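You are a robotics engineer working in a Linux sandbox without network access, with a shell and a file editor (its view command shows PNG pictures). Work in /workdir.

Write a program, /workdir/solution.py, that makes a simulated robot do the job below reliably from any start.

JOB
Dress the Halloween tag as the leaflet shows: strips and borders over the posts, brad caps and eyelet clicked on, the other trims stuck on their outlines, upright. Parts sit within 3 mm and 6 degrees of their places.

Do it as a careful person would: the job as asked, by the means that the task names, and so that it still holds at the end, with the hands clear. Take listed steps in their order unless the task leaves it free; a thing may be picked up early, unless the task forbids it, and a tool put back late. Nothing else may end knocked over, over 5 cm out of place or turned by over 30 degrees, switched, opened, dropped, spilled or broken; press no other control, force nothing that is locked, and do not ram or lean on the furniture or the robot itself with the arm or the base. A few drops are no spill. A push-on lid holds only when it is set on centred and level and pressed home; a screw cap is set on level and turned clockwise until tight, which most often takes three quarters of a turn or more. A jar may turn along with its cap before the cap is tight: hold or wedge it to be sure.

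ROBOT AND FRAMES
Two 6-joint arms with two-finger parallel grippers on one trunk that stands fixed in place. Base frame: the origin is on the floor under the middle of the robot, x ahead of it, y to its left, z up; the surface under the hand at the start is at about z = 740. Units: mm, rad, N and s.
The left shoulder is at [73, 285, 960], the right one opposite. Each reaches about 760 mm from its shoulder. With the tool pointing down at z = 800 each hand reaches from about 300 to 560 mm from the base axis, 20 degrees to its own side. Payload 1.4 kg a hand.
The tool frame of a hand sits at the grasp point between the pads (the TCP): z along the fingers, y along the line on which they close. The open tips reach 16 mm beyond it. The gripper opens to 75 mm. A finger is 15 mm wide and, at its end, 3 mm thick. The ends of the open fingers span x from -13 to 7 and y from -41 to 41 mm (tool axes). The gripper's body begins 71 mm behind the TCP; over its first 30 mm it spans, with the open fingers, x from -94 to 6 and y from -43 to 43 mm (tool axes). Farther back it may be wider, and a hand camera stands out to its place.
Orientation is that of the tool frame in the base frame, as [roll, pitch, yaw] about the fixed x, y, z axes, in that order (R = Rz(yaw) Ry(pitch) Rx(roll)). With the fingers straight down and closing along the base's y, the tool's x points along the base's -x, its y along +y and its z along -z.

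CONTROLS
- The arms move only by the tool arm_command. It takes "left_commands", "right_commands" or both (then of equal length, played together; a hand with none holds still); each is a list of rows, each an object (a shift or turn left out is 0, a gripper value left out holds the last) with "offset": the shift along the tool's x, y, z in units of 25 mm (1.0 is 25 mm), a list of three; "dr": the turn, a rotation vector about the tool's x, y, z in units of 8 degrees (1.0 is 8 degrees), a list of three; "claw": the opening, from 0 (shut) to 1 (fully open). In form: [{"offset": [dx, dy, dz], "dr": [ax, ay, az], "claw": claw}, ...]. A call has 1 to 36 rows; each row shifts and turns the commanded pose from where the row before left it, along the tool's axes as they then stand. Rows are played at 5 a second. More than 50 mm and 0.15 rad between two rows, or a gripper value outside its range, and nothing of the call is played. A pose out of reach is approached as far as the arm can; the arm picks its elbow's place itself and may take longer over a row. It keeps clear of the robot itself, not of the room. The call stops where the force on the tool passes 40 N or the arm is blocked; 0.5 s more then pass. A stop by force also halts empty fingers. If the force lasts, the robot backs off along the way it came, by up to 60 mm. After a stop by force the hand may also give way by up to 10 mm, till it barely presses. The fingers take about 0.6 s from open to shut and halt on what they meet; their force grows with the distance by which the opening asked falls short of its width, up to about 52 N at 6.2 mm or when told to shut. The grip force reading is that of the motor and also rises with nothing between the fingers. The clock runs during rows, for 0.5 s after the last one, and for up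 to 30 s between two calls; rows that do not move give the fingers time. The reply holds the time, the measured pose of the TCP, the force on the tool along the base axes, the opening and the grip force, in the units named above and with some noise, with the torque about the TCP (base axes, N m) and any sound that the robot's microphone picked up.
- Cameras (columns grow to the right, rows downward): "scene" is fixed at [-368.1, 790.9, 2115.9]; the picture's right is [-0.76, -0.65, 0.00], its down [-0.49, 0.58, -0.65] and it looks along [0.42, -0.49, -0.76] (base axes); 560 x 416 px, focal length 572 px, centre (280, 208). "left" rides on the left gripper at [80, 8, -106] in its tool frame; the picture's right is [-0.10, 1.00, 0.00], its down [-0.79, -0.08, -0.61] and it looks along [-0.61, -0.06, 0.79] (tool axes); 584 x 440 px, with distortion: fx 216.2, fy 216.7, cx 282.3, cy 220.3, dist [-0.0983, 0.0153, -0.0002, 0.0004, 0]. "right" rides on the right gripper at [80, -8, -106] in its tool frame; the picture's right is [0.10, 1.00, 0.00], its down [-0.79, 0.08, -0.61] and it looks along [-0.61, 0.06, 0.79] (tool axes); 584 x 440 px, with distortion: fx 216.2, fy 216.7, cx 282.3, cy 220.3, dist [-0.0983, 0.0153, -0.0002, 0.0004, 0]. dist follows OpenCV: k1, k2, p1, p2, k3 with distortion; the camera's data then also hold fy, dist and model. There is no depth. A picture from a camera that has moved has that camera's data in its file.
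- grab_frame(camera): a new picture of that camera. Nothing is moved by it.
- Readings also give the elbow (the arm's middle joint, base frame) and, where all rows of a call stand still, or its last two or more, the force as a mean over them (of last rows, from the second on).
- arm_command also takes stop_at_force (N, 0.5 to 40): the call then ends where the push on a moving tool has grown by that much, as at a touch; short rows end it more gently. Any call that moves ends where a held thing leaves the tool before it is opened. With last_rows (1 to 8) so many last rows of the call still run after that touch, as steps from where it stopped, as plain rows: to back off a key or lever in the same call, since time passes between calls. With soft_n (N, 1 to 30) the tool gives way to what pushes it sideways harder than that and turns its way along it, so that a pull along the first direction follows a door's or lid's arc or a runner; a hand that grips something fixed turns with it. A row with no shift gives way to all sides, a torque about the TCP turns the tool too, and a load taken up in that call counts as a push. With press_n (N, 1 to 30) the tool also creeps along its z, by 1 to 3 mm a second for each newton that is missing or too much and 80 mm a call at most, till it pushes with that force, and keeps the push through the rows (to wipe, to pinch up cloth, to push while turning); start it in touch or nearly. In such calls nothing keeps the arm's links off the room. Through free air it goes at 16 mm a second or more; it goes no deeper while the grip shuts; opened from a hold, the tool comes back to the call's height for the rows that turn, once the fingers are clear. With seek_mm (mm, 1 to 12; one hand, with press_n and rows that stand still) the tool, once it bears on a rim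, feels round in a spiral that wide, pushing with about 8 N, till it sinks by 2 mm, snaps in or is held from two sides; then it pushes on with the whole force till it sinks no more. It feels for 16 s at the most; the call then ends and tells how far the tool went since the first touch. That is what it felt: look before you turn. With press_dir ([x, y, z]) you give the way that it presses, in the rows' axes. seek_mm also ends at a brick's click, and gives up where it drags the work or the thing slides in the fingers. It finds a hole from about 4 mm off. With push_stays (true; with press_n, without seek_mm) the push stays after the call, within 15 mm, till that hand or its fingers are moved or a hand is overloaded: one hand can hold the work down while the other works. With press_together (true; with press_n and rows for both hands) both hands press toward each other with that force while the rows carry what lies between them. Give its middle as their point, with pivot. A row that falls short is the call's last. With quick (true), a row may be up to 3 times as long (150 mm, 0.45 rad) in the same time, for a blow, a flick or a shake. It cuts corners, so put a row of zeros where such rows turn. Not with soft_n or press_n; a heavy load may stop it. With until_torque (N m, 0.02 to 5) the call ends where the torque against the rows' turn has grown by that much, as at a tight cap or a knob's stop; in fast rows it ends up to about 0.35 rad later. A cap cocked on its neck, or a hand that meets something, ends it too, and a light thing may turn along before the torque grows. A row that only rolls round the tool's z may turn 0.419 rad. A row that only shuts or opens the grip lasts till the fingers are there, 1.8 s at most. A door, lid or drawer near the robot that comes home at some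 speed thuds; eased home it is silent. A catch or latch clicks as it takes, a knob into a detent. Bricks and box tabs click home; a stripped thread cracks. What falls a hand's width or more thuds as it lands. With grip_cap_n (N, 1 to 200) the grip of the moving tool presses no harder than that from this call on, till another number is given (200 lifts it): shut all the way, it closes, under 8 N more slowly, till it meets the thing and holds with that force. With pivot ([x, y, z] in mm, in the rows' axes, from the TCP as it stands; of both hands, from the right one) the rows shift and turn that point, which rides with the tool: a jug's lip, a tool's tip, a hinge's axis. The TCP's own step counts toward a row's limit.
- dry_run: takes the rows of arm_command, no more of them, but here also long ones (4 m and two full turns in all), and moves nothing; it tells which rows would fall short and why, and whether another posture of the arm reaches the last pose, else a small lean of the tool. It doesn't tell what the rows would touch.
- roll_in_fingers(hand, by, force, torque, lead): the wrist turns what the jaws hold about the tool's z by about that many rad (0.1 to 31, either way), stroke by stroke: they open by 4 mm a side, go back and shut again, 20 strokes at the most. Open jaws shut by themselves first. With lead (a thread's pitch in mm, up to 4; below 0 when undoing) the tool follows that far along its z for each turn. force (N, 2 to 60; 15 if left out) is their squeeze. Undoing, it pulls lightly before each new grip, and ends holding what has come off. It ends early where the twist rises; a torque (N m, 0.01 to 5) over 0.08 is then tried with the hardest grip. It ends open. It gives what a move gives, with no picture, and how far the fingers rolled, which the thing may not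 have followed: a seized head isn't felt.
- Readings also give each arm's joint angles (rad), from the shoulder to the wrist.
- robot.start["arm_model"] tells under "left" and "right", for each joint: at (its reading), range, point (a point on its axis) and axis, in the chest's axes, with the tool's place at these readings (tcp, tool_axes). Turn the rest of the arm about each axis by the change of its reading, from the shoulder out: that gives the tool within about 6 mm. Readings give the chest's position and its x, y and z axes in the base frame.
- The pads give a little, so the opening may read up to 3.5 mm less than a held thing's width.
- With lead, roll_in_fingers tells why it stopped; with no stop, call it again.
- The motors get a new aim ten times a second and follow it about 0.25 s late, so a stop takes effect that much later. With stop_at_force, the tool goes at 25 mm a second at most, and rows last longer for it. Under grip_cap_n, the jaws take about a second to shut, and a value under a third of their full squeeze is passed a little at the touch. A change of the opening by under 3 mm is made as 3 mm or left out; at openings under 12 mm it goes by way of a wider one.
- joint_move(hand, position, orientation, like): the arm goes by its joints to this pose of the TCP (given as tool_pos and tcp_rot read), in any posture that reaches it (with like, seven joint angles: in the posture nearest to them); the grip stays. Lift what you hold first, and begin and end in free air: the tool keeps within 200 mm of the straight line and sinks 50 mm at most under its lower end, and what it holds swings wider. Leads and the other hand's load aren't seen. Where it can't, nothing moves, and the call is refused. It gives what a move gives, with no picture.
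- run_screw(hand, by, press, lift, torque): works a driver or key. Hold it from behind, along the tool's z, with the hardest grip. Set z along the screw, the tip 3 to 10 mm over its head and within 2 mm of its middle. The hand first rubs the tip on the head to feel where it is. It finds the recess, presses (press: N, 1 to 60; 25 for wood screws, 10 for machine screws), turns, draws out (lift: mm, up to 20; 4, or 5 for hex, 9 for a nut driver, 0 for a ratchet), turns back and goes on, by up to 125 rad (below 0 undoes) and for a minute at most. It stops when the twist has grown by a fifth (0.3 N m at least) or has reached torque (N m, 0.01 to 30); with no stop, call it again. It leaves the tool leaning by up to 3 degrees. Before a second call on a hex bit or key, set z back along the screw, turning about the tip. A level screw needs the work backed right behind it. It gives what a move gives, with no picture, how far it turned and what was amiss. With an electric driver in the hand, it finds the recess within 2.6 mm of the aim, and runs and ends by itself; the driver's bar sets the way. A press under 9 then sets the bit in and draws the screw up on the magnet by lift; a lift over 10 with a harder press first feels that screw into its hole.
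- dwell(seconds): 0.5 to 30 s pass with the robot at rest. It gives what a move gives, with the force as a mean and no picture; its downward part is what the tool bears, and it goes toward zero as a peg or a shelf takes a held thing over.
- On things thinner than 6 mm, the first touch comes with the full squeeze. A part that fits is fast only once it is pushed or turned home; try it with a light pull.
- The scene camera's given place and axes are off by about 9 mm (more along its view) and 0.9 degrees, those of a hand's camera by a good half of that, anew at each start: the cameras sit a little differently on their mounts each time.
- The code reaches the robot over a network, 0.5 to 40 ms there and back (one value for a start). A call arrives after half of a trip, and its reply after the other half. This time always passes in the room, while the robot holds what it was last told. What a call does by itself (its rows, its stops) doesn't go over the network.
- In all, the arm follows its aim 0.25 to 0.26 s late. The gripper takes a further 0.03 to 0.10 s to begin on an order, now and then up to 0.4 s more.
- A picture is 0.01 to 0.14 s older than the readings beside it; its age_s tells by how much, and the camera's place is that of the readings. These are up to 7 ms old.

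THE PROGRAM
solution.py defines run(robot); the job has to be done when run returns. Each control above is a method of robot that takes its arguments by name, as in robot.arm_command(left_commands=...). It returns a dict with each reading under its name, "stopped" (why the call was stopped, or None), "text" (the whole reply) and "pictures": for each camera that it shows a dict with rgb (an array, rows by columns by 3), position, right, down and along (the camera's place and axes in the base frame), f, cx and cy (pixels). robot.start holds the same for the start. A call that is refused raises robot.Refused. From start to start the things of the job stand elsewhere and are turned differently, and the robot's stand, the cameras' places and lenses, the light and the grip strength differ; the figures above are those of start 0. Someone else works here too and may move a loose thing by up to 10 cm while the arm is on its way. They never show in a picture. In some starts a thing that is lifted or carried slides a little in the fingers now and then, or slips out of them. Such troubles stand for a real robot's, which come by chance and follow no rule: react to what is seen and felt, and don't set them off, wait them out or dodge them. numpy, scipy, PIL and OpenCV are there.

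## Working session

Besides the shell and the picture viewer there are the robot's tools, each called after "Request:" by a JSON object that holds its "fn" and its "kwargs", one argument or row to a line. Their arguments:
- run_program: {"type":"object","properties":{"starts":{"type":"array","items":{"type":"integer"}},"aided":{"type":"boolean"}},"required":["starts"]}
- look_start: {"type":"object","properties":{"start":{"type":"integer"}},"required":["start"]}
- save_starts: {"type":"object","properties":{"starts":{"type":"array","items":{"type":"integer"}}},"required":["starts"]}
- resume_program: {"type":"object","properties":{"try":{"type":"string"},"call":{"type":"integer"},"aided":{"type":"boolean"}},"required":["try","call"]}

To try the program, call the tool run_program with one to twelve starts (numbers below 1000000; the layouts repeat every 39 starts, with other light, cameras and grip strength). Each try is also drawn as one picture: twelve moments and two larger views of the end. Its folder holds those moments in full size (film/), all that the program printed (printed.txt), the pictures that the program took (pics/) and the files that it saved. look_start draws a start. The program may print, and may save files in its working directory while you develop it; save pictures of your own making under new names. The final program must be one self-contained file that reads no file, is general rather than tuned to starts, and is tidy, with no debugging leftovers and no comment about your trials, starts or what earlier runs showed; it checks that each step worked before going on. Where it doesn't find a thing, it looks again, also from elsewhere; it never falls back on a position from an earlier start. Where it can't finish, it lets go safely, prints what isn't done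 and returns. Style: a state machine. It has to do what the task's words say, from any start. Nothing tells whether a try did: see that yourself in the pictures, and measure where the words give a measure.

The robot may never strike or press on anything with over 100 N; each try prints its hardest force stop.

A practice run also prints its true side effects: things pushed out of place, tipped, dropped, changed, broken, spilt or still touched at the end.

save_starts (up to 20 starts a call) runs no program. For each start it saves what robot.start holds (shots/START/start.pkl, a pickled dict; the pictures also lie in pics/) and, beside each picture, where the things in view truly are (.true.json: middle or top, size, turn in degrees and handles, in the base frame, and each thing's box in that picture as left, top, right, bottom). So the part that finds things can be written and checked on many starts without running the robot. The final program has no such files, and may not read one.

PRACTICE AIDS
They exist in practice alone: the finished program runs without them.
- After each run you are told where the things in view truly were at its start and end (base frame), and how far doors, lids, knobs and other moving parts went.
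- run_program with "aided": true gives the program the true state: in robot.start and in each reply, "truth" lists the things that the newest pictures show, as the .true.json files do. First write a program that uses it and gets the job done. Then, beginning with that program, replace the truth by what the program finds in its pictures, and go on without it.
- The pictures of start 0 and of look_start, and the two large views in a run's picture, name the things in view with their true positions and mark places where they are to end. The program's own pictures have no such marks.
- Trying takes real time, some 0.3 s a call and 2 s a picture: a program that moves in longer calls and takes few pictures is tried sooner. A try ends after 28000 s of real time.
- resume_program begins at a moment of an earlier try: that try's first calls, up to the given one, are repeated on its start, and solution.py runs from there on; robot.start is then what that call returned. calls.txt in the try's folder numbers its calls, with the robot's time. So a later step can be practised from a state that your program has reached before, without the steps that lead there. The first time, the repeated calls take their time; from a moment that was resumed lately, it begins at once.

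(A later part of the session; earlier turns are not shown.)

```bash
cd /workdir && cat src/d_arm.py
```

```text
# ---------------------------------------------------------------- one arm

JOINT_LOW = np.array([-2.583, -1.536, 0.035, -1.536, 0.035, -2.059])
JOINT_HIGH = np.array([3.019, 2.059, 3.054, 1.536, 3.107, 2.059])
UPPER_ARM, FOREARM, ELBOW_BEND, WRIST, TOOL = 264.0, 252.24, 0.2402, 74.0, np.array([44.0, 0.0, 166.3])
ELBOW_LEAST = 0.55                                      # a straighter arm cannot be steered
TRAIL = np.array([2.8, 11.5, 3.5, 3, 4.5, 3.8]) * 1e-3  # how far friction holds each joint behind its aim
RELUCTANCE = np.array([50, 170, 50, 40, 40, 15])        # mm per rad: fine steering spares the stickiest joint
STIFFNESS = np.array([80, 80, 80, 10, 10, 10]) * 1e3    # N mm per rad
ROW_GRAIN = np.array([0.1] * 3 + [0.01 * DEG] * 3)      # the robot rounds each row to these steps
FULL_GAP = 75.0
TAG_GUESS = (465.0, 30.0, 753.0)                        # the middle of the work area, in the base frame
FINGERTIP = np.array([(0, 0, TIP)])

# What the readings do not tell: one vector of errors, learnt from pictures of the tag.
OFFSET, PLAY, SAG, BASE, MOUNT = slice(0, 6), slice(6, 12), slice(12, 15), slice(15, 21), slice(21, 27)
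ERROR_SIZES = np.r_[[0.04] * 6, [0.0015] * 6, [0.004] * 3, [80, 80, 10], [0.02, 0.02, 0.08], [3.5, 3.5, 6], [0.006] * 3]


def spin(axis, angle):
    c, s = math.cos(angle), math.sin(angle)
    return np.array([[[1, 0, 0], [0, c, -s], [0, s, c]], [[c, 0, s], [0, 1, 0], [-s, 0, c]],
                     [[c, -s, 0], [s, c, 0], [0, 0, 1]]][axis])


def tool_turn(yaw, tilt=0.0, roll=0.0):
    """Fingers down, then leant: tilt swings them away from the camera, roll lowers one of them."""
    return spin(2, yaw) @ spin(0, roll) @ spin(1, -tilt) @ np.diag([-1.0, 1.0, -1.0])


def links(sign, q):
    """The tool's pose in the base frame, and each joint's axis and a point on it."""
    turn = spin(2, sign * q[0])
    points, axes = [np.array([60.0, -300.0 * sign, 960.0])], [sign * EZ] + [turn[:, 1]] * 3
    points.append(points[0] + 20 * turn[:, 0])
    for angle, link in zip(q[1:4], ((0, 0, UPPER_ARM), (-60, 0, 245), (0, 0, WRIST))):
        turn = turn @ spin(1, angle)
        points.append(points[-1] + turn @ link)
    axes.append(sign * turn[:, 0])
    turn = turn @ spin(0, sign * (q[4] - math.pi / 2)) @ spin(2, sign * q[5])
    return frame(points[-1] + turn @ TOOL, turn), np.array(axes + [sign * turn[:, 2]]), np.array(points + points[-1:])


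def joints_of(sign, pose):
    """Joint angles for a tool pose in the base frame, or None when the arm is too short."""
    wrist = pose[:3, 3] - pose[:3, :3] @ TOOL - (60.0, -300.0 * sign, 960.0)
    heading = math.atan2(wrist[1], wrist[0])
    turn = spin(2, -heading) @ pose[:3, :3]
    pitch = (math.atan2(turn[0, 2], turn[2, 2]) + 1) % (2 * math.pi) - 1
    out, up = math.hypot(wrist[0], wrist[1]) - WRIST * math.sin(pitch) - 20, wrist[2] - WRIST * math.cos(pitch)
    bend = (out * out + up * up - UPPER_ARM ** 2 - FOREARM ** 2) / (2 * UPPER_ARM * FOREARM)
    if abs(bend) > 1:
        return None
    elbow = math.acos(bend)
    shoulder = math.atan2(out, up) - math.atan2(FOREARM * math.sin(elbow), UPPER_ARM + FOREARM * bend)
    return np.array([sign * heading, shoulder, elbow + ELBOW_BEND, pitch - shoulder - elbow - ELBOW_BEND,
                     math.pi / 2 - sign * math.asin(np.clip(turn[1, 2], -1, 1)),
                     sign * math.atan2(turn[1, 0], turn[1, 1])])


def weight_on_joints(q):
    """Rough gravity torque on shoulder, elbow and wrist, N m."""
    lean = np.sin(np.cumsum(q[1:4]) - (0, ELBOW_BEND, 0))
    return np.cumsum((lean * (8.5, 5.0, 1.0))[::-1])[::-1]


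@functools.lru_cache(64)
def about_shoulder(sign, *six):
    hub = frame((60.0, -300.0 * sign, 960.0))
    return hub @ twist(np.array(six)) @ inv(hub)


def camera_given(picture):
    u, _, v = np.linalg.svd(np.array([picture["right"], picture["down"], picture["along"]]).T)
    return frame(picture["position"], u @ v)


class Setback(Exception):
    """Something has not gone as planned."""


class Arm:
    """Moves one hand to true poses in the tag's frame, and learns its own errors from what it sees."""

    def __init__(self, robot, side):
        self.robot, self.side, self.sign = robot, side, -1 if side == "left" else 1
        self.errors, self.cov = np.zeros(len(ERROR_SIZES)), np.diag(ERROR_SIZES ** 2)
        self.from_base = inv(frame(TAG_GUESS))
        self.q, self.aim_known, self.parked, self.snapped = None, False, False, False
        self.note(robot.start)
        self.aim, self.commanded = self.q, links(self.sign, self.q)[0]
        self.given_mount = inv(self.commanded) @ camera_given(robot.start["pictures"][side])

    def note(self, reply):
        side = self.side
        self.reply = reply
        self.gap = reply[side + "_finger_gap"]
        self.snapped |= any(line.startswith("heard") and "snap" in line for line in reply.get("text", "").splitlines())
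        self.moved_to(frame(reply[side + "_tool_pos"], Rotation.from_euler("xyz", reply[side + "_tcp_rot"]).as_matrix()))

    def moved_to(self, reading):
        """Take a new reading; the play of each joint is forgotten as it turns."""
        q = joints_of(self.sign, reading)
        if q is None:
            q = np.delete(self.reply[self.side + "_joint angles"], 2)
        if self.q is not None:
            keep = np.ones(len(self.errors))
            keep[PLAY] = 0.9 * np.exp(-abs(q - self.q) / 0.3)
            self.errors *= keep
            self.cov = self.cov * np.outer(keep, keep) + np.diag((1 - keep ** 2) * ERROR_SIZES ** 2)
        self.q = q

    def joint_errors(self, q, errors):
        return errors[OFFSET] + errors[PLAY] + np.r_[0, errors[SAG] * weight_on_joints(q), 0, 0]

    def base(self, errors=None):
        """The base frame as this arm finds it."""
        return self.from_base @ about_shoulder(self.sign, *(self.errors if errors is None else errors)[BASE])

    def pose_at(self, q, errors=None):
        errors = self.errors if errors is None else errors
        return self.base(errors) @ links(self.sign, q + self.joint_errors(q, errors))[0]

    def mount(self, errors=None):
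        return self.given_mount @ twist((self.errors if errors is None else errors)[MOUNT])

    @property
    def pose(self):
        return self.pose_at(self.q)

    def joints_for(self, pose, margin=0.0):
        """The readings at which the tool truly has this pose, or None where it is out of reach."""
        q = joints_of(self.sign, inv(self.base()) @ pose)
        if q is None:
            return None
        q = q - self.joint_errors(q, self.errors)
        within = (q > JOINT_LOW + margin).all() and (q < JOINT_HIGH - margin).all() and q[2] > ELBOW_LEAST - 0.15 + 2 * margin
        return q if within else None

    def rates(self, points, q):
        """How points that ride with the tool move with each joint: points by axes by joints."""
        tool, axes, pivots = links(self.sign, q)
        return np.cross(axes, carry(tool, points)[:, None] - pivots).transpose(0, 2, 1)

    def camera(self, errors=None):
        return self.pose_at(self.q, errors) @ self.mount(errors)

    def doubt(self, place):
        """For a pose that follows from the errors: its rates of change with them, and its covariance."""
        back, steps = inv(place(self.errors)), ERROR_SIZES * 1e-3
        rate = np.array([untwist(back @ place(self.errors + step)) for step in np.diag(steps)]).T / steps
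        return rate, rate @ self.cov @ rate.T + spread(0.1, 0.03)

    def learn(self, place, pose, cov):
        """Take in that such a pose has turned out to be this one, with this covariance."""
        rate, doubt = self.doubt(place)
        gain = self.cov @ rate.T @ np.linalg.inv(doubt)
        for _ in range(3):
            self.errors = self.errors + gain @ untwist(inv(place(self.errors)) @ pose)
        self.cov = self.cov - gain @ (doubt - cov) @ gain.T

    def snap(self):
        picture = self.robot.grab_frame(camera=self.side)["pictures"][self.side]
        self.moved_to(camera_given(picture) @ inv(self.given_mount))
        view = View(picture)
        view.pose = self.camera()
        view.hand = hand_blockers(self.pose, self.gap)
        return view

    def see_fingers(self, picture):
        """Learn how the camera sits on its mount from the open fingers in its picture."""
        def place(errors):
            return inv(self.mount(errors))

        view, shape, doubt = View(picture), finger_shape(self.gap), self.doubt(place)[1]
        guess = place(self.errors)
        fit = max((view.fit(shape, guess, doubt, 14, frame(EZ * depth) @ guess) for depth in (0, -7, 7)),
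                  key=lambda fit: fit.score)
        if fit.score > 0.45:
            self.learn(place, fit.pose, fit.cov)
        return fit.score > 0.45

    def see_tag(self, view, search=False, learn=True):
        """Correct the view's pose, and the errors, by the tag in the picture."""
        def place(errors):
            return inv(self.camera(errors))

        doubt = self.doubt(place)[1]
        reach = np.clip(2 + 2 * math.sqrt(doubt[:3, :3].trace()), 4, 10)
        starts = [None]
        if search:
            starts += [view.fit(TAG_BODY, pose, spread(15, 4), 10).pose
                       for pose in view.scan(TAG_BODY, np.zeros(2), search, 0, np.arange(-15, 16, 3) * DEG, 3.0)]
        fit = max((view.fit(TAG, np.eye(4), doubt, reach if start is None else 4, start) for start in starts),
                  key=lambda fit: fit.count)
        if fit.score < 0.4 or fit.count < 40:
            return None
        correction = inv(fit.pose)
        if learn:
            self.learn(place, inv(correction @ view.pose), fit.cov)
        view.pose = correction @ view.pose
        view.hand = hand_blockers(view.pose @ inv(self.mount()), self.gap)
        return fit

    def rows_to(self, goals):
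        """Rows through these joint aims, as finely as the robot takes them, and the pose that they lead to."""
        rows, pose = [], self.commanded
        for q in goals:
            step = untwist(inv(pose) @ links(self.sign, q)[0])
            step = np.round(step / ROW_GRAIN) * ROW_GRAIN
            rows.append({"offset": (step[:3] / 25).tolist(), "dr": (step[3:] / (8 * DEG)).tolist()})
            pose = pose @ twist(step)
        return rows, pose

    def allows(self, goals):
        """Whether the robot itself would let the arm go through these joint angles."""
        rows = self.rows_to(goals[::-1 - len(goals) // 36][::-1])[0]
        try:
            return "every row is in reach" in self.robot.dry_run(**{self.side + "_commands": rows})["text"]
        except self.robot.Refused:
            return False

    def play(self, aims, gap=None, **options):
        """Send the arm through these joint aims, in steps that keep within a row's limits."""
        steps, self.parked = [], False
        for start, end in zip((self.aim, *aims), aims):
            whole = untwist(inv(links(self.sign, start)[0]) @ links(self.sign, end)[0])
            count = int(max(norm(whole[:3]) / 42, norm(whole[3:]) / 0.128, abs(end - start).max() / 0.16)) + 1
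            steps += list(np.linspace(start, end, count + 1)[1:])
        while steps:
            (rows, commanded), aim, steps = self.rows_to(steps[:36]), steps[:36][-1], steps[36:]
            if gap is not None:
                rows[0]["claw"] = float(np.clip(gap / FULL_GAP, 0, 1))
            self.note(self.robot.arm_command(**{self.side + "_commands": rows}, **options))
            self.aim, self.commanded = aim, commanded
            if self.reply["stopped"]:
                self.aim, self.commanded, self.aim_known = self.q, links(self.sign, self.q)[0], False
                raise Setback(self.reply["stopped"])

    def renew_aim(self):
        """At the start and after a stop, tell the robot the aim in full.  For free air only."""
        if not self.aim_known:
            with contextlib.suppress(self.robot.Refused):
                self.note(self.robot.joint_move(hand=self.side, position=self.commanded[:3, 3].tolist(),
                                                orientation=Rotation.from_matrix(self.commanded[:3, :3]).as_euler("xyz").tolist()))
                self.aim_known = not self.reply["stopped"]

    def follow(self, goals, gap=None, rest=0):
        """Go through these joint angles, each joint aiming ahead by what its friction costs."""
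        path = np.array([self.q, *goals])
        index = np.arange(len(path))
        ahead = path[np.minimum(index + 2, index[-1])] - path[np.maximum(index - 2, 0)]
        aims = path + TRAIL * np.clip(ahead / 3e-3, -1, 1)
        self.play([*aims, *[aims[-1]] * rest], gap)

    def glide(self, *poses, pitch=2.5, gap=None, rest=0):
        """Go straight from pose to pose, so many mm a row, as far as they are in reach."""
        goals = []
        for start, end in zip((self.pose, *poses), poses):
            count = int(max(norm(end[:3, 3] - start[:3, 3]) / pitch, norm(rotvec(inv(start) @ end)) / 0.06)) + 1
            goals += [self.joints_for(blend(start, end, (k + 1) / count)) for k in range(count)]
        self.follow([q for q in goals if q is not None] or [self.q], gap, rest)

    def miss(self, pose, points):
        """How far points of the tool are from where this pose puts them: sideways and in height."""
        apart = carry(self.pose, points) - carry(pose, points)
        return np.linalg.norm(apart[:, :2], axis=1).max(), abs(apart[:, 2]).max()

    def steer(self, pose, points=FINGERTIP, sideways=1.0, height=1.0, tries=4):
        """Correct the pose in small steps until these points of the tool are close enough."""
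        points = np.r_[points, points.mean(0) + 10 * np.r_[np.eye(3), -np.eye(3)]]
        for _ in range(tries):
            if (np.array(self.miss(pose, points[:-6])) < (sideways, height)).all():
                return
            wanted = (carry(pose, points) - carry(self.pose, points)).ravel()
            rates = (self.base()[:3, :3] @ self.rates(points, self.q)).reshape(-1, 6)
            step = np.linalg.solve(rates.T @ rates + np.diag(RELUCTANCE ** 2) * len(points), rates.T @ wanted)
            self.follow([self.q + step])

    def push(self, point, forces):
        """Press down at this point of the tool with each force in turn: the soft joints are the spring."""
        give = -self.rates(np.array([point]), self.q)[0, 2] / STIFFNESS
        self.play([self.q + give * force for force in forces])

    def grip(self, gap, force=None):
        options = {} if force is None else {"grip_cap_n": force}
        self.play([self.aim] * 3, gap, **options)
```

```bash
cd /workdir && cat src/c_vision.py
```

```text
# ---------------------------------------------------------------- pictures and pose fitting

SAMPLES = np.arange(-6, 7)
STEP_FILTER = -SAMPLES * np.exp(-SAMPLES ** 2 / 4.5)
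STEP_FILTER /= STEP_FILTER[:6].sum()
LINE_FILTER = (1 - SAMPLES ** 2 / 5) * np.exp(-SAMPLES ** 2 / 10)
LINE_FILTER = (LINE_FILTER - LINE_FILTER.mean()) / 2.5
DISC = cv2.getStructuringElement(cv2.MORPH_ELLIPSE, (5, 5))
SOFT, BLOOM = 1.3, 0.4      # pixels: how much more hues are blurred, and how far edges may seem to grow
LUMA = np.float32([0.299, 0.587, 0.114])
BOARD_HUE = np.array([0.32, 0.43])
BOARD_SPOTS = np.array([(x, y, BOARD_Z) for x in range(-170, 141, 20) for y in range(-320, 321, 20) if abs(y) > 120 or x < -130])


@dataclass
class Fit:
    pose: np.ndarray        # in the tag's frame
    cov: np.ndarray         # in the thing's own axes
    score: float            # share of the probes in view that found their edge
    count: int              # how many did
    weakest: float = 0.0    # that share among those that face along x, or along y

    @property
    def sure(self):
        return self.score > 0.45 and self.weakest > 0.35 and self.count >= 15


class View:
    """One picture of a hand camera, with the camera's place and what stands in its way."""

    def __init__(self, picture):
        self.rgb = np.asarray(picture["rgb"], np.float32)
        self.focal = np.array([picture["f"], picture.get("fy", picture["f"])])
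        self.centre = np.array([picture["cx"], picture["cy"]]) - 0.5
        self.dist = np.array(picture.get("dist", np.zeros(5)), float)
        self.pose, self.anchored = np.eye(4), False     # anchored: the tag has told the pose
        self.hand, self.things = [], []                 # bodies with their poses

    def heed(self, things):
        self.things = things

    def project(self, points):
        local = carry(inv(self.pose), points)
        xy = local[..., :2] / np.maximum(local[..., 2:], 1.0)
        x, y = xy[..., :1], xy[..., 1:]
        r2 = np.minimum(x * x + y * y, 9)
        k1, k2, p1, p2, k3 = self.dist
        xy = xy * (1 + r2 * (k1 + r2 * (k2 + r2 * k3)))
        xy += np.concatenate([2 * p1 * x * y + p2 * (r2 + 2 * x * x), 2 * p2 * x * y + p1 * (r2 + 2 * y * y)], -1)
        return np.where(local[..., 2:] > 5, xy * self.focal + self.centre, -1e4)

    def rays(self, pixels):
        matrix = np.array([[self.focal[0], 0, self.centre[0]], [0, self.focal[1], self.centre[1]], [0, 0, 1]])
        xy = cv2.undistortPointsIter(np.reshape(pixels, (-1, 1, 2)).astype(float), matrix, self.dist,
                                     None, None, (3, 20, 1e-6)).reshape(-1, 2)
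        return unit(at_height(xy, 1) @ self.pose[:3, :3].T)

    def on_plane(self, pixels, z):
        eye, rays = self.pose[:3, 3], self.rays(pixels)
        return eye + rays * ((z - eye[2]) / np.minimum(rays[:, 2], -1e-3))[:, None]

    def reach(self, pose, mm):
        """How many pixels to search for a thing that may be so far from this pose."""
        point = pose[:3, 3]
        return np.clip(mm * np.linalg.norm(self.project(point + np.eye(3)) - self.project(point), ord=2), 2.5, 9)

    def layers(self):
        """The colours, and what must be added to make the brightness as blurred as the camera makes the hues."""
        luma = self.rgb @ LUMA
        return np.dstack([self.rgb, cv2.GaussianBlur(luma, (0, 0), SOFT) - luma])

    def sample(self, pixels, soft=False):
        pixels = np.asarray(pixels, np.float32)
        values = cv2.remap(self.layers, pixels.reshape(len(pixels), -1, 2), None, cv2.INTER_CUBIC,
                           borderMode=cv2.BORDER_REPLICATE).reshape(*pixels.shape[:-1], 4)
        return values[..., :3] + values[..., 3:] * soft

    def sees(self, points, margin=1.0):
        pixels = self.project(points)
        seen = (pixels > 4).all(1) & (pixels < np.array(self.rgb.shape[1::-1]) - 5).all(1)
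        eye = self.pose[:3, 3]
        rays = unit(points - eye)
        for solid, pose in self.hand + self.things:
            toward = carry(pose, solid.centre) - eye
            near = seen & ((rays @ toward) ** 2 > toward @ toward - (solid.radius + 2 * margin) ** 2)
            if near.any():
                back = inv(pose)
                seen[near] = ~solid.hides(carry(back, eye), carry(back, points[near]), margin)
        return seen

    def silhouette(self, solid, pose):
        """Probes round the outline that a convex body shows."""
        pixels = self.project(carry(pose, solid.corners))
        local = carry(inv(self.pose) @ pose, solid.corners)
        if (local[:, 2] < 5).any():
            return NO_PROBES
        order = cv2.convexHull((local[:, :2] / local[:, 2:]).astype(np.float32), returnPoints=False).ravel()
        order = np.r_[order, order[0]]
        corners = solid.corners[order]
        run = np.r_[0, np.cumsum(np.linalg.norm(np.diff(pixels[order], axis=0), axis=1))]
        count = int(np.clip(run[-1] / 3, 16, 160))
        marks = (np.arange(count) + 0.5) / count * run[-1]
        points = np.stack([np.interp(marks, run, corners[:, k]) for k in range(3)], 1)
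        along = unit(np.diff(corners, axis=0))[np.searchsorted(run, marks) - 1]
        outward = unit(np.cross(along, points - carry(inv(pose), self.pose[:3, 3])))
        return probe_rows(points, along, outward, solid.tint)

    def probes(self, shape, pose):
        """The shape's probes that this picture should show."""
        eye = carry(inv(pose), self.pose[:3, 3])
        rim = shape.rim.copy()
        rim[((eye - rim[:, :3]) * rim[:, 6:9]).sum(1) > 0, 2] = shape.foot
        groups = [rim, shape.marks[shape.marks[:, 2] < eye[2]] if shape.facing_up else shape.marks]
        if eye[2] < -0.35 * norm(eye):
            groups.append(shape.beneath)
        for solid in shape.solids:
            rows = self.silhouette(solid, pose)
            for other in shape.solids:
                if other is not solid:
                    rows = rows[~other.hides(eye, rows[:, :3], 0.3 if other.tint is solid.tint else -0.3)]
            groups.append(rows)
        rows = np.concatenate(groups)
        return rows[self.sees(carry(pose, rows[:, :3]))] if len(rows) else rows

    def measure(self, rows, pose, reach):
        """Look for each probe's edge across its line, up to reach pixels away.

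        Gives the offsets in pixels, their rates of change with the pose and with the blooming
        of edges, the contrasts, and which probes were fit to be used.
        """
        points, turn = carry(pose, rows[:, :3]), pose[:3, :3]
        pixels = self.project(points)
        rate = np.stack([self.project(points + 0.05 * axis) - pixels for axis in turn.T], -1) / 0.05
        along = unit(np.einsum("nij,nj->ni", rate, rows[:, 3:6]))
        across = np.c_[along[:, 1], -along[:, 0]]
        scale = np.einsum("ni,nij,nj->n", across, rate, rows[:, 6:9])
        across *= np.sign(scale)[:, None]
        width, room = rows[:, 12] * abs(scale), rows[:, 13] * abs(scale)
        pitch = np.maximum(np.maximum(0.5, width / 5), reach / 12)
        half = int(math.ceil(reach / max(0.5, reach / 12))) + 1
        offsets = np.arange(-half - 6, half + 7) * pitch[:, None]
        line = pixels[:, None] + offsets[..., None] * across[:, None]
        hue_only = abs(rows[:, 9:12].sum(1))[:, None, None] < 0.1
        profile = sum(self.sample(line + side * along[:, None], hue_only) for side in (-0.8, 0, 0.8)) / 3 + 12
        signal = np.log(np.maximum(profile, 1)) if reach > 3 else profile / profile.mean(1, keepdims=True)
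        windows = np.lib.stride_tricks.sliding_window_view(signal, 13, 1)
        change = np.einsum("nsck,nk->nsc", windows, np.where(rows[:, 12:13] > 0, LINE_FILTER, STEP_FILTER))
        answer = np.einsum("nsc,nc->ns", change, rows[:, 9:12])
        glare = profile[:, 6:-6].min(2).max(1) > 205
        either = np.maximum(answer, change.mean(2) * 0.7)
        answer = np.where((glare & (rows[:, 9] > 0))[:, None], either, answer)
        left, middle, right, offsets = answer[:, :-2], answer[:, 1:-1], answer[:, 2:], offsets[:, 7:-7]
        peaks = (middle >= left) & (middle > right) & (abs(offsets) <= np.minimum(reach + 0.5, room)[:, None])
        merit = np.where(peaks, middle * np.exp(-0.5 * (offsets / reach) ** 2), -1)
        pick = np.arange(len(rows)), merit.argmax(1)
        bend = np.minimum(left[pick] - 2 * middle[pick] + right[pick], -1e-9)
        offset = offsets[pick] + pitch * np.clip(0.5 * (left[pick] - right[pick]) / bend, -1, 1)
        gradient = np.einsum("ni,nij->nj", across, rate)
        usable = room >= min(reach, 8)
        contrast = np.where((merit[pick] > 0) & usable, middle[pick], 0)
        return offset, np.c_[gradient, np.cross(rows[:, :3], gradient), width == 0], contrast, usable

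    def fit(self, shape, guess, cov, reach=5.0, start=None):
        """Move a shape from its guessed pose, with that covariance, onto its edges in the picture."""
        pose, prior = guess if start is None else start, np.linalg.inv(block_diag(cov, BLOOM ** 2))
        reaches = np.geomspace(reach, 1.5, 2 + int(2.2 * math.log(reach / 1.5)))
        for reach in reaches:
            rows = self.probes(shape, pose)
            if len(rows) < 6:
                return Fit(guess, cov, 0.0, 0)
            offset, rate, contrast, usable = self.measure(rows, pose, reach)
            trust = np.clip(contrast / shape.contrast - 0.5, 0, 1)
            moved, step = np.r_[untwist(inv(guess) @ pose), 0], np.zeros(7)
            for slack in np.geomspace(reach, max(0.3, reach / 6), 5):
                miss = offset - rate @ step
                weight = trust / (1 + (miss / slack) ** 2) ** 2
                weight *= min(1, 60 / (weight.sum() + 1e-9)) / max(0.35, reach / 5) ** 2
                known = prior + rate.T @ (rate * weight[:, None])
                step = np.linalg.solve(known, rate.T @ (weight * offset) - prior @ moved)
            pose = pose @ twist(step[:6])
        found = (abs(offset - rate @ step) < 0.8) & (contrast > shape.contrast * 0.7)
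        facing = rows[:, 6:8] ** 2
        return Fit(pose, np.linalg.inv(known)[:6, :6], found.sum() / max(usable.sum(), 1), int(found.sum()),
                   ((found @ facing + 1) / (usable @ facing + 1)).min())

    def best_fit(self, shape, guess, cov, reach):
        """The best of the fits from the guess and from poses that are a little off it."""
        def merit(fit):
            moved = untwist(inv(guess) @ fit.pose)
            return (fit.score + fit.weakest / 2) * min(fit.count, 30) - 0.25 * moved @ np.linalg.solve(cov, moved)

        points, steps = self.probes(shape, guess)[:, :3], 1.2 * np.linalg.cholesky(cov).T
        pixels, starts = self.project(carry(guess, points)), [guess]
        for start in (guess @ twist(step) for step in (*steps, *-steps)):
            starts += [start] * bool((abs(self.project(carry(start, points)) - pixels) > 2).any())
        return max([self.fit(shape, guess, cov, reach), *(self.fit(shape, guess, cov, 2.3, start) for start in starts)], key=merit)

    def section(self, plane, half, step):
        """A square of the x-y plane of this pose as a picture in log colour, and where it is in view."""
        count = 4 * int(half / step / 4 + 1)
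        axis = np.arange(-count, count + 1, 4) * step
        coarse = carry(plane, at_height(np.stack(np.meshgrid(axis, axis, indexing="ij"), -1).reshape(-1, 2), 0))
        layers = np.c_[self.project(coarse), self.sees(coarse, 2.0)].reshape(len(axis), -1, 3).astype(np.float32)
        layers = cv2.warpAffine(layers, np.eye(2, 3) * 4, (2 * count + 1,) * 2)
        return np.log(np.maximum(self.sample(layers[..., :2]), 0) + 12), layers[..., 2] > 0.99

    def shadow(self, plane, size, step, bodies):
        """The cells of such a section in which these bodies show."""
        mask, back = np.zeros((size, size), np.uint8), inv(plane)
        eye = carry(back, self.pose[:3, 3])
        for corners in bodies:
            corners = carry(back, corners)
            cells = (eye + (corners - eye) / np.maximum(1 - corners[:, 2:] / eye[2], 0.05))[:, :2] / step + size // 2
            cv2.fillConvexPoly(mask, cv2.convexHull(np.round(cells[:, ::-1] * 8).astype(np.int32)), 1, shift=3)
        return mask

    def scan(self, shape, centre, half, z, yaws, step=1.25, count=3):
        """Likely poses of a flat shape that lies at height z, up to half away from the centre."""
        rows = np.r_[shape.marks, shape.rim]
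        rows = rows[::1 + len(rows) // 130]
        border = int(np.linalg.norm(rows[:, :2], axis=1).max() / step) + 2
        image, seen = self.section(flat(*centre[:2], z + rows[:, 2].max()), half + border * step, step)
        size = len(image) - 2 * border

        @functools.lru_cache(None)
        def slopes(tint):
            level = cv2.GaussianBlur(image @ np.float32(tint), (0, 0), 0.8)
            return np.gradient(level)

        @functools.lru_cache(None)
        def answer(tint, heading):
            along_x, along_y = slopes(tint)
            steep = np.hypot(along_x, along_y) + 1e-6
            facing = -(along_x * math.cos(heading * math.pi / 8) + along_y * math.sin(heading * math.pi / 8)) / steep
            value = np.maximum(facing, 0) ** 4 * np.minimum(steep / (0.3 * shape.contrast), 1) ** 2
            return np.where(seen, cv2.dilate(value, np.ones((3, 3))), np.float32(0.4))

        scores = np.zeros((len(yaws), size, size), np.float32)
        for score, yaw in zip(scores, yaws):
            cells = np.round(rows[:, :3] @ rot(EZ * yaw).T / step).astype(int) + border
            headings = np.round((np.arctan2(rows[:, 7], rows[:, 6]) + yaw) * 8 / math.pi).astype(int) % 16
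            for (i, j, _), heading, tint in zip(cells, headings, rows[:, 9:12]):
                score += answer(tuple(tint), heading)[i:i + size, j:j + size]
        best, poses = cv2.GaussianBlur(scores.max(0), (0, 0), 0.7) / len(rows), []
        while len(poses) < count and best.max() > 0.5:
            i, j = np.unravel_index(best.argmax(), best.shape)
            poses.append(flat(*(centre[:2] + (np.array([i, j]) - size // 2) * step), z, yaws[scores[:, i, j].argmax()]))
            cv2.circle(best, (int(j), int(i)), int(12 / step), 0, -1)
        return poses

    def board_hue(self):
        points = BOARD_SPOTS[self.sees(BOARD_SPOTS, 3.0)]
        return np.median(-np.diff(np.log(self.sample(self.project(points)) + 12)), 0) if len(points) > 20 else BOARD_HUE

    def likeness(self, image, hue):
        """How far each cell of a section has this hue, from -1 to 1."""
        chroma, along = -np.diff(image) - self.board_hue, unit(hue) / norm(hue)
        return np.float32(np.clip((chroma @ along - 1.3 * abs(chroma @ (along[::-1] * (1, -1))) - 0.22) / 0.15, -1, 1))

    def patches(self, known):
        """Small patches of each hue, off the bodies known to have it: the hue and a point on the line of sight."""
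        plane, step, found = flat(0, -130, 0), 2.5, []
        image, seen = self.section(plane, 480, step)
        for hue, bodies in known.items():
            free = cv2.dilate(self.shadow(plane, len(image), step, bodies), np.ones((3, 3))) == 0
            mask = cv2.morphologyEx(np.float32(seen & free & (self.likeness(image, hue) > 0.3)), cv2.MORPH_CLOSE, DISC)
            level = cv2.GaussianBlur(mask, (0, 0), 2.4) - cv2.GaussianBlur(mask, (0, 0), 8)
            for cell in np.argwhere((level > 0.22) & (level == cv2.dilate(level, np.ones((7, 7))))):
                found.append((hue, carry(plane, (*(cell - len(image) // 2) * step, 0))))
        return found


class Portrait:
    """A square of a picture, faced straight on, that is compared with how round parts would look there."""

    STEP, PLAY = 0.8, 9

    def __init__(self, view, point, hue, pale_bodies):
        toward = unit(view.pose[:3, 3] - point)
        across = unit(np.cross(view.pose[:3, 1], toward))
        self.view, self.plane = view, frame(point, np.array([across, np.cross(toward, across), toward]).T)
        image, seen = view.section(self.plane, 31, self.STEP)
        image, self.size = cv2.GaussianBlur(image, (0, 0), 0.7), len(image)
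        middle = np.s_[self.size // 2 - 10:self.size // 2 + 11]
        self.share_seen = seen[middle, middle].mean()
        plain = seen & (view.shadow(self.plane, self.size, self.STEP, pale_bodies) == 0)
        yellow = image[..., 1] - image[..., 2]
        grey = plain * np.clip((np.percentile(yellow[plain] if plain.any() else yellow, 30) - yellow - 0.03) / 0.04, -1, 1)
        body = view.likeness(image, hue)
        spot = -body
        if hue == GOLD_HUE:
            hollow = cv2.morphologyEx(image[..., :2].mean(2), cv2.MORPH_BLACKHAT, np.ones((9, 9)))
            body, spot = cv2.morphologyEx(body, cv2.MORPH_CLOSE, DISC), 1 + 3 * np.clip((hollow - 0.2) / 0.2, -1, 1)
            spot = np.where(body > 0, spot, -2)
        self.evidence = np.float32(np.dstack([body, spot, 0.6 * grey]) * seen[..., None])

    def match(self, kind, turn):
        """The share of the part that is borne out when it is turned so, and where its middle then lies."""
        size, local = self.size - 2 * self.PLAY, self.plane[:3, :3].T @ turn
        solids = sorted(kind.shape.solids, key=lambda solid: (local @ solid.centre)[2])
        layers = [(solid.corners, 2 * (solid.tint is GREY)) for solid in solids]
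        spot = kind.shape.marks if local[2, 2] > 0.15 else kind.shape.beneath if local[2, 2] < -0.35 else NO_PROBES
        template = np.zeros((size, size, 3), np.uint8)
        for corners, layer in layers + [(spot[:, :3], 1)] * bool(len(spot)):
            cells = (corners - kind.middle) @ local[1::-1].T / self.STEP + size // 2
            cv2.fillConvexPoly(template, cv2.convexHull(np.round(cells * 8).astype(np.int32)), np.eye(3)[layer] * 255, cv2.LINE_AA, 3)
        template = cv2.erode(template, np.ones((2, 2))) / np.float32(255)
        scores = cv2.matchTemplate(self.evidence, template, cv2.TM_CCORR)
        cell = np.array(np.unravel_index(scores.argmax(), scores.shape))
        shift = (cell - self.PLAY + 0.5) * self.STEP
        return scores.max() * self.STEP ** 2 / (200 if kind.hue == GOLD_HUE else 420), carry(self.plane, (*shift, 0))
```

```bash
cd /workdir && cat src/e_room.py src/f_bench.py
```

```text
# ---------------------------------------------------------------- keeping clear

def blocks(half_x, half_y, top, *centres):
    return [prism(box(-half_x, half_x, -half_y, half_y) + centre, BOARD_Z, top) for centre in pairs(*centres)]


# What is built onto the board: the tag with its posts and its nest, and the stands that the parts come on.
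POST_BODIES = [prism(ring(2.5, 8, post), 0, POST_HEIGHT) for post in POSTS]
FIXTURES = [prism(BOARD, TABLE_Z, BOARD_Z), prism(TAG_OUTLINE, BOARD_Z, 0), *POST_BODIES,
            *blocks(11, 3, 0, 65, 63, 65, -63, -82, 63, -82, -63), *blocks(3, 10, 0, 123, 24, 123, -24, -123, 24, -123, -24),
            *blocks(5, 5, STAND_Z, 60, 105, 60, -105, -60, 105, -60, -105), *blocks(6, 6, STAND_Z, 35, 200, 35, 260),
            *blocks(10.5, 6, STAND_Z, 100, 200, 100, 260), *blocks(21, 32, STAND_Z, -40, 230),
            *blocks(3, 11, STAND_Z, -124, 230), *blocks(9, 12, STAND_Z, 95, -190, 95, -270),
            *blocks(9, 9, STAND_Z, 20, -170, 20, -230, 20, -290), *blocks(10, 10, STAND_Z, -60, -230)]
LEAFLET_FOOT, LEAFLET_LEAN, LEAFLET_TOP, LEAFLET_HALF_WIDTH = 164, 25 * DEG, 262, 215
LEAFLET = pairs(0, -13, 128, 262, 200, -13).repeat(2, 0)
LEAFLET = np.c_[LEAFLET[:, 0] + LEAFLET_FOOT, [LEAFLET_HALF_WIDTH, -LEAFLET_HALF_WIDTH] * 3, LEAFLET[:, 1]]
FLOOR = at_height(box(-600, TABLE_FRONT, -700, 700), TABLE_Z)
CLOTH = prism(pairs(150, -470, 170, -420, 210, -397, 258, -352, 330, -400, 330, -560, 165, -550), TABLE_Z, 40)
WALL = prism(box(-520, 360, -700, -610), TABLE_Z, 1000)
SHELF_CORNER = (146, 0, 890)        # the upper front edge of the robot's own shoulder plate, in the base frame
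BODY_ROOM = 4.0


def skin(rings, pitch):
    """Points round a body that is given as rectangles: z, x range, y range."""
    return np.concatenate([edge(box(*cut[1:]), cut[0], LIGHT, pitch)[:, :3] for cut in rings] +
                          [at_height(box(*cut[1:]), cut[0]) for cut in rings])


def finger_rings(*levels):
    return [[np.interp(-z, -FINGER_CUTS[:, 0], column) for column in FINGER_CUTS.T] for z in levels]


FINGER_SKIN = np.r_[skin(finger_rings(TIP, 12, 9, 6, 3, 0), 3.5), skin(finger_rings(-4, -8, -13, -18, -24, -32), 7)]
BODY_SKIN = np.r_[skin([(-43, -92, 8, -36, 36), (-64, -94, 11, -45, 45), (-125, -94, 11, -45, 45), (-190, -94, 11, -45, 45)], 18),
                  skin([(z, 66, 102, -24, 24) for z in (-97, -138)], 10)]


@functools.lru_cache(256)
def finger_points(gap):
    return np.r_[FINGER_SKIN + EY * gap / 2, (FINGER_SKIN + EY * gap / 2) * (1, -1, 1)]


class Relief:
    """The heights of all that a hand must keep off, as maps with cells of 1 mm."""

    CORNER, CELLS = np.array([-520, -700]), (880, 1400)

    def __init__(self, bodies, base=None):
        heights = np.full(self.CELLS, TABLE_Z, np.float32)
        self.highest = max(corners[:, 2].max() for corners in bodies)
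        for corners in sorted([*bodies, CLOTH, WALL], key=lambda corners: corners[:, 2].max()):
            outline = np.round((corners[:, :2] - self.CORNER)[:, ::-1] * 8).astype(np.int32)
            cv2.fillConvexPoly(heights, cv2.convexHull(outline), float(corners[:, 2].max()), shift=3)
        x, y = (np.arange(count) + low for count, low in zip(self.CELLS, self.CORNER))
        slope = np.minimum((x[x > LEAFLET_FOOT] - LEAFLET_FOOT) / math.tan(LEAFLET_LEAN) + TABLE_Z + 10, LEAFLET_TOP)
        heights[np.ix_(x > LEAFLET_FOOT, abs(y) < LEAFLET_HALF_WIDTH)] = slope[:, None]
        if base is not None:
            shelf = carry(base, SHELF_CORNER)
            heights[x < shelf[0]] = np.maximum(heights[x < shelf[0]], shelf[2])
        self.maps = {0: heights}

    def height(self, points, margin=0):
        """The ground under points, taking in what stands up to the margin aside."""
        if margin not in self.maps:
            self.maps[margin] = cv2.dilate(self.maps[0], cv2.getStructuringElement(cv2.MORPH_ELLIPSE, (2 * margin + 1,) * 2))
        cells = np.clip(np.round(np.asarray(points)[..., :2] - self.CORNER).astype(int), 0, np.array(self.CELLS) - 1)
        return self.maps[margin][cells[..., 0], cells[..., 1]]

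    def over(self, points, margin=0):
        return (points[..., 2] - self.height(points, margin)).min(-1)

    def room(self, tool, gap, margin=1):
        """How far the hand could sink from this pose before it touches."""
        return min(self.over(carry(tool, finger_points(round(gap))), margin), self.over(carry(tool, BODY_SKIN), 5) - BODY_ROOM)


def raised(tool, points, level):
    """The tool lifted until none of these points that ride with it is under the level."""
    return shifted(tool, EZ * max(0.0, level - carry(tool, points)[:, 2].min()))


def route(arm, relief, start, goal, gap, load=NO_POINTS):
    """Joint angles that lead from one pose over everything to another, or None."""
    points = np.r_[finger_points(round(gap))[::3], BODY_SKIN, load]
    level = relief.highest + 12

    def leg(a, b):
        ends = arm.joints_for(a), arm.joints_for(b)
        if ends[0] is None or ends[1] is None:
            return None
        count = int(max(norm(b[:3, 3] - a[:3, 3]) / 28, abs(ends[1] - ends[0]).max() / 0.085, norm(rotvec(inv(a) @ b)) / 0.085)) + 2
        goals = []
        for time in np.arange(1, count + 1) / count:
            share = time - math.sin(2 * math.pi * time) / (4 * math.pi)
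            swung = arm.pose_at(ends[0] + (ends[1] - ends[0]) * share)
            straight = frame(a[:3, 3] + (b[:3, 3] - a[:3, 3]) * share, swung[:3, :3])
            for pose in (raised(straight, points, level), raised(swung, points, level)):
                q = arm.joints_for(pose)
                if q is not None and relief.over(carry(pose, points), 5) > 3:
                    break
            else:
                return None
            goals.append(q)
        return goals

    up, down = raised(start, points, level), raised(goal, points, level)
    hubs = [arm.base() @ frame((x, -arm.sign * y, z), tool_turn(arm.sign * yaw * DEG, 10 * DEG))
            for x, y, z, yaw in ((360, 230, 850, 15), (330, 300, 940, 0), (340, 100, 900, 35))]
    for stops in ([], *([hub] for hub in hubs), *([shifted(up, EZ * 70), hub, shifted(down, EZ * 70)] for hub in hubs)):
        stops = [up, *stops, down]
        legs = [leg(a, b) for a, b in zip(stops, stops[1:])]
        if None not in legs:
            rise = [arm.joints_for(blend(start, up, share)) for share in (0.1, 0.25, 0.5, 0.8, 1, 1)]
            fall = [arm.joints_for(blend(down, goal, share)) for share in (0.4, 0.75, 1)]
            goals = rise * int(up[2, 3] > start[2, 3] + 4) + sum(legs, []) + fall * int(down[2, 3] > goal[2, 3] + 1)
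            return [q for q in goals if q is not None]
    return None


# ---------------------------------------------------------------- what lies where

STANDS = [(STRIP, 0, 105), (STRIP, 0, -105), (PUMPKINS, 100, 230), (BONES, 35, 230), (CAT, -40, 230), (BAT, -124, 230),
          (POISON, 95, -190), (VENOM, 95, -270)]
SIGHT, FAR_SIGHT = 240.0, 330.0     # how far a round part cannot be missed, and can still be told
PALE_FIXTURES = [corners for corners in FIXTURES if corners[:, 2].max() == STAND_Z] + [LEAFLET, FLOOR]


def tipped(degrees, heading=0.0):
    """The turn that leans a part's axis so far toward this heading."""
    return rot(EZ * heading) @ rot(EY * degrees * DEG)


def lean_of(pose):
    return math.acos(np.clip(pose[2, 2], -1, 1))


# How a round part may rest: its lean in degrees, the headings to try, whether it is propped on something,
# and the handicap of that guess.
RESTS = [(CAP, 0, 1, False, 0), (CAP, 180, 1, False, 0), (CAP, 90, 12, False, 0.08),
         (EYELET, 92, 24, False, 0), (EYELET, 120, 12, True, 0.12), (EYELET, 65, 12, True, 0.15),
         (EYELET, 0, 1, False, 0.2), (EYELET, 180, 1, False, 0.2),
         *((kind, *rest) for kind in ROSETTES
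           for rest in ((0, 1, False, 0), (25, 8, True, 0.06), (180, 1, False, 0.12), (90, 8, False, 0.12)))]


def sighted(eye, point, height):
    """Where the line of sight through a point has this height."""
    return eye + (point - eye) * (eye[2] - height) / (eye[2] - point[2])


def levels_along(ground, eye, point, above):
    """The levels on which a thing may lie whose middle, so far above them, is on this line of sight."""
    def near(level):
        return set(np.round(ground.height(sighted(eye, point, level + above)[:2] + ring(3, 4))).tolist())

    met = {level for level in set.union(*map(near, (TABLE_Z, BOARD_Z, STAND_Z))) if level < 15}
    return [level for level in met if level in near(level)] or sorted(met)[:1]


def settled(ground, eye, kind, pose):
    """A propped part, slid along the line of sight to where it just touches the ground."""
    steps = np.arange(-12.0, 12.5)
    shifts = steps[:, None] * unit(pose[:3, 3] - eye)
    gaps = ground.over(carry(pose, kind.filling) + shifts[:, None])
    return shifted(pose, shifts[np.argmin(abs(gaps) + 0.15 * abs(steps))])


def is_propped(pose):
    return 4 < (lean_of(pose) / DEG) % 90 < 86


def level_spread(pose, mm, degrees, yaw=0.0):
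    """Covariance of a pose in its own axes, from its scatter along and about level axes with this yaw."""
    own = np.kron(np.eye(2), pose[:3, :3].T @ rot(EZ * yaw))
    return own @ spread(mm, degrees) @ own.T


def resting_doubt(pose, sideways, propped, yaw=15.0):
    """Covariance of a thing that lies level or else is propped on something."""
    height, lean = (3.0, 20.0) if propped else (0.3, 0.5)
    return level_spread(pose, (sideways, sideways, height), (lean, lean, yaw))


@dataclass(eq=False)
class Item:
    """One part of the kit, where it was last seen."""
    kind: Kind
    pose: np.ndarray
    distance: float = math.inf                      # from how far
    placed: bool = False
    failed: list = field(default_factory=list)      # the poses of the tool from which it could not be taken

    @property
    def middle(self):
        return carry(self.pose, self.kind.middle)

    def corners(self):
        return [carry(self.pose, body.corners) for body in self.kind.bodies]

    def off_sight(self, eye, point):
        """How far it lies beside the line of sight through a point."""
        return norm(np.cross(self.middle - eye, unit(point - eye)))


class Bench:
    """The parts that have been found, kept up to date from each picture."""

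    def __init__(self):
        self.items = []

    def loose(self, kind):
        return [item for item in self.items if item.kind is kind and not item.placed]

    def bodies(self, but=None):
        return FIXTURES + [corners for item in self.items if item is not but for corners in item.corners()]

    def blockers(self, but=None):
        return [(body, item.pose) for item in self.items if item is not but for body in item.kind.bodies]

    def ground(self, but=None):
        """The heights of what may bear a loose part."""
        flats = [corners for item in self.items if item is not but and not item.kind.round for corners in item.corners()]
        return Relief([corners for corners in FIXTURES if corners[:, 2].max() < POST_HEIGHT] + flats)

    def identify(self, view, ground, hue, point):
        """The round part that best explains a patch of this hue, or None."""
        eye, guesses, results = view.pose[:3, 3], [], []
        pale = PALE_FIXTURES + [corners for item in self.items if not item.kind.round for corners in item.corners()]
        for level in levels_along(ground, eye, point, 7):
            portrait = Portrait(view, sighted(eye, point, level + 7), hue, pale)
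            for kind, lean, count, propped, handicap in RESTS:
                if kind.hue == hue and portrait.share_seen > 0.85:
                    turns = [tipped(lean, 2 * math.pi * k / count) for k in range(count)]
                    share, middle, turn = max(((*portrait.match(kind, turn), turn) for turn in turns), key=first)
                    middle = sighted(eye, middle, level + ((kind.middle - kind.corners) @ turn[2]).max())
                    guesses.append((share - handicap, kind, frame(middle - turn @ kind.middle, turn), propped))
        for merit, kind, guess, propped in guesses:
            if merit > max(0.4, max(map(first, guesses)) - 0.15):
                fit = view.fit(kind.shape, guess, resting_doubt(guess, 2.0, propped), view.reach(guess, 2.0))
                if fit.score > 0.3 and merit + 0.5 * fit.score > 0.85:
                    pose = settled(ground, eye, kind, fit.pose) if propped else fit.pose
                    results.append((merit + 0.5 * fit.score, Item(kind, pose, norm(pose[:3, 3] - eye))))
        return max(results, key=first)[1] if results else None

    def notice(self, view):
        """Take in the round parts that a picture shows anew or from nearer, and forget those that are gone."""
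        eye, ground = view.pose[:3, 3], self.ground()
        known = {hue: [corners for item in self.items if item.kind.hue == hue and (item.placed or not item.kind.round)
                       for corners in item.corners()] + [LEAFLET, FLOOR] + POST_BODIES * (hue == GOLD_HUE) for hue in HUES}
        view.heed([])
        patches = view.patches(known)
        for item in [item for item in self.items if item.kind.round and not item.placed]:
            distance = norm(item.middle - eye)
            if distance < min(SIGHT, 1.2 * item.distance) and self.in_view(view, item):
                if not any(hue == item.kind.hue and item.off_sight(eye, point) < 12 for hue, point in patches):
                    self.items.remove(item)
        for hue, point in patches:
            same = [item for item in self.items if item.kind.round and item.kind.hue == hue and item.off_sight(eye, point) < 12]
            old = min(same, key=lambda item: item.off_sight(eye, point), default=None)
            if old is None and norm(point - eye) < FAR_SIGHT or old and norm(old.middle - eye) < 0.85 * old.distance:
                view.heed(self.blockers(but=old))
                new = self.identify(view, ground, hue, point)
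                if new:
                    self.enter(new, old)

    def enter(self, new, old=None):
        """Note a sighting; it stands for any loose part that was thought to be in that spot."""
        twins = [item for item in self.items if item.kind.round and norm(item.middle - new.middle) < 11]
        old = old or next(iter(twins), None)
        if old is None:
            self.items.append(new)
        elif not old.placed:
            old.kind, old.pose, old.distance = new.kind, new.pose, new.distance
            self.items = [item for item in self.items if item is old or item.placed or item not in twins]

    def in_view(self, view, item):
        view.heed(self.blockers(but=item))
        return view.sees(item.middle + at_height(ring(8, 6), 3), 2.0).all()

    def fit(self, view, item, cov, slack):
        """Fit a part that is within the slack of where it is thought to be."""
        view.heed(self.blockers(but=item))
        return view.best_fit(item.kind.shape, item.pose, cov, view.reach(item.pose, slack))

    def seek(self, view, item, centre):
        """The pose of a flat part that lies anyhow around this point, or None."""
        kind, eye, ground, results = item.kind, view.pose[:3, 3], self.ground(but=item), []
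        view.heed(self.blockers(but=item))
        step = min(3.0 / kind.radius, 0.15)
        count = int(math.pi / step / (2 if kind is STRIP else 1))
        guesses = [(item.pose, is_propped(item.pose))]
        for found in view.scan(kind.shape, centre, 115, -1.0, np.arange(-count, count + 1) * step):
            for level, propped in ((STAND_Z, False), (0, False), (BOARD_Z, False), (TABLE_Z, False), (-1, True)):
                top = sighted(eye, found[:3, 3] + EZ * kind.height, level + kind.height)
                guesses.append((flat(*top[:2], level, yaw_of(found)), propped))
        for guess, propped in guesses:
            if abs(ground.over(carry(guess, kind.filling))) < (12 if propped else 1.6):
                fit = view.fit(kind.shape, guess, resting_doubt(guess, 3.0, propped, 4.0), view.reach(guess, 3.0))
                if fit.sure:
                    pose = settled(ground, eye, kind, fit.pose) if propped else fit.pose
                    results.append((fit.count * fit.score * (0.8 if propped else 1.0), pose))
        return max(results, key=first)[1] if results else None

    def confirm(self, view, item):
        """Find a part anew in a picture that was aimed at it; tell whether it is there."""
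        item.distance = math.inf
        self.notice(view)
        if not item.kind.round:
            pose = self.seek(view, item, item.pose[:3, 3])
            item.pose = item.pose if pose is None else pose
            return pose is not None
        return item in self.items and item.distance < math.inf
```

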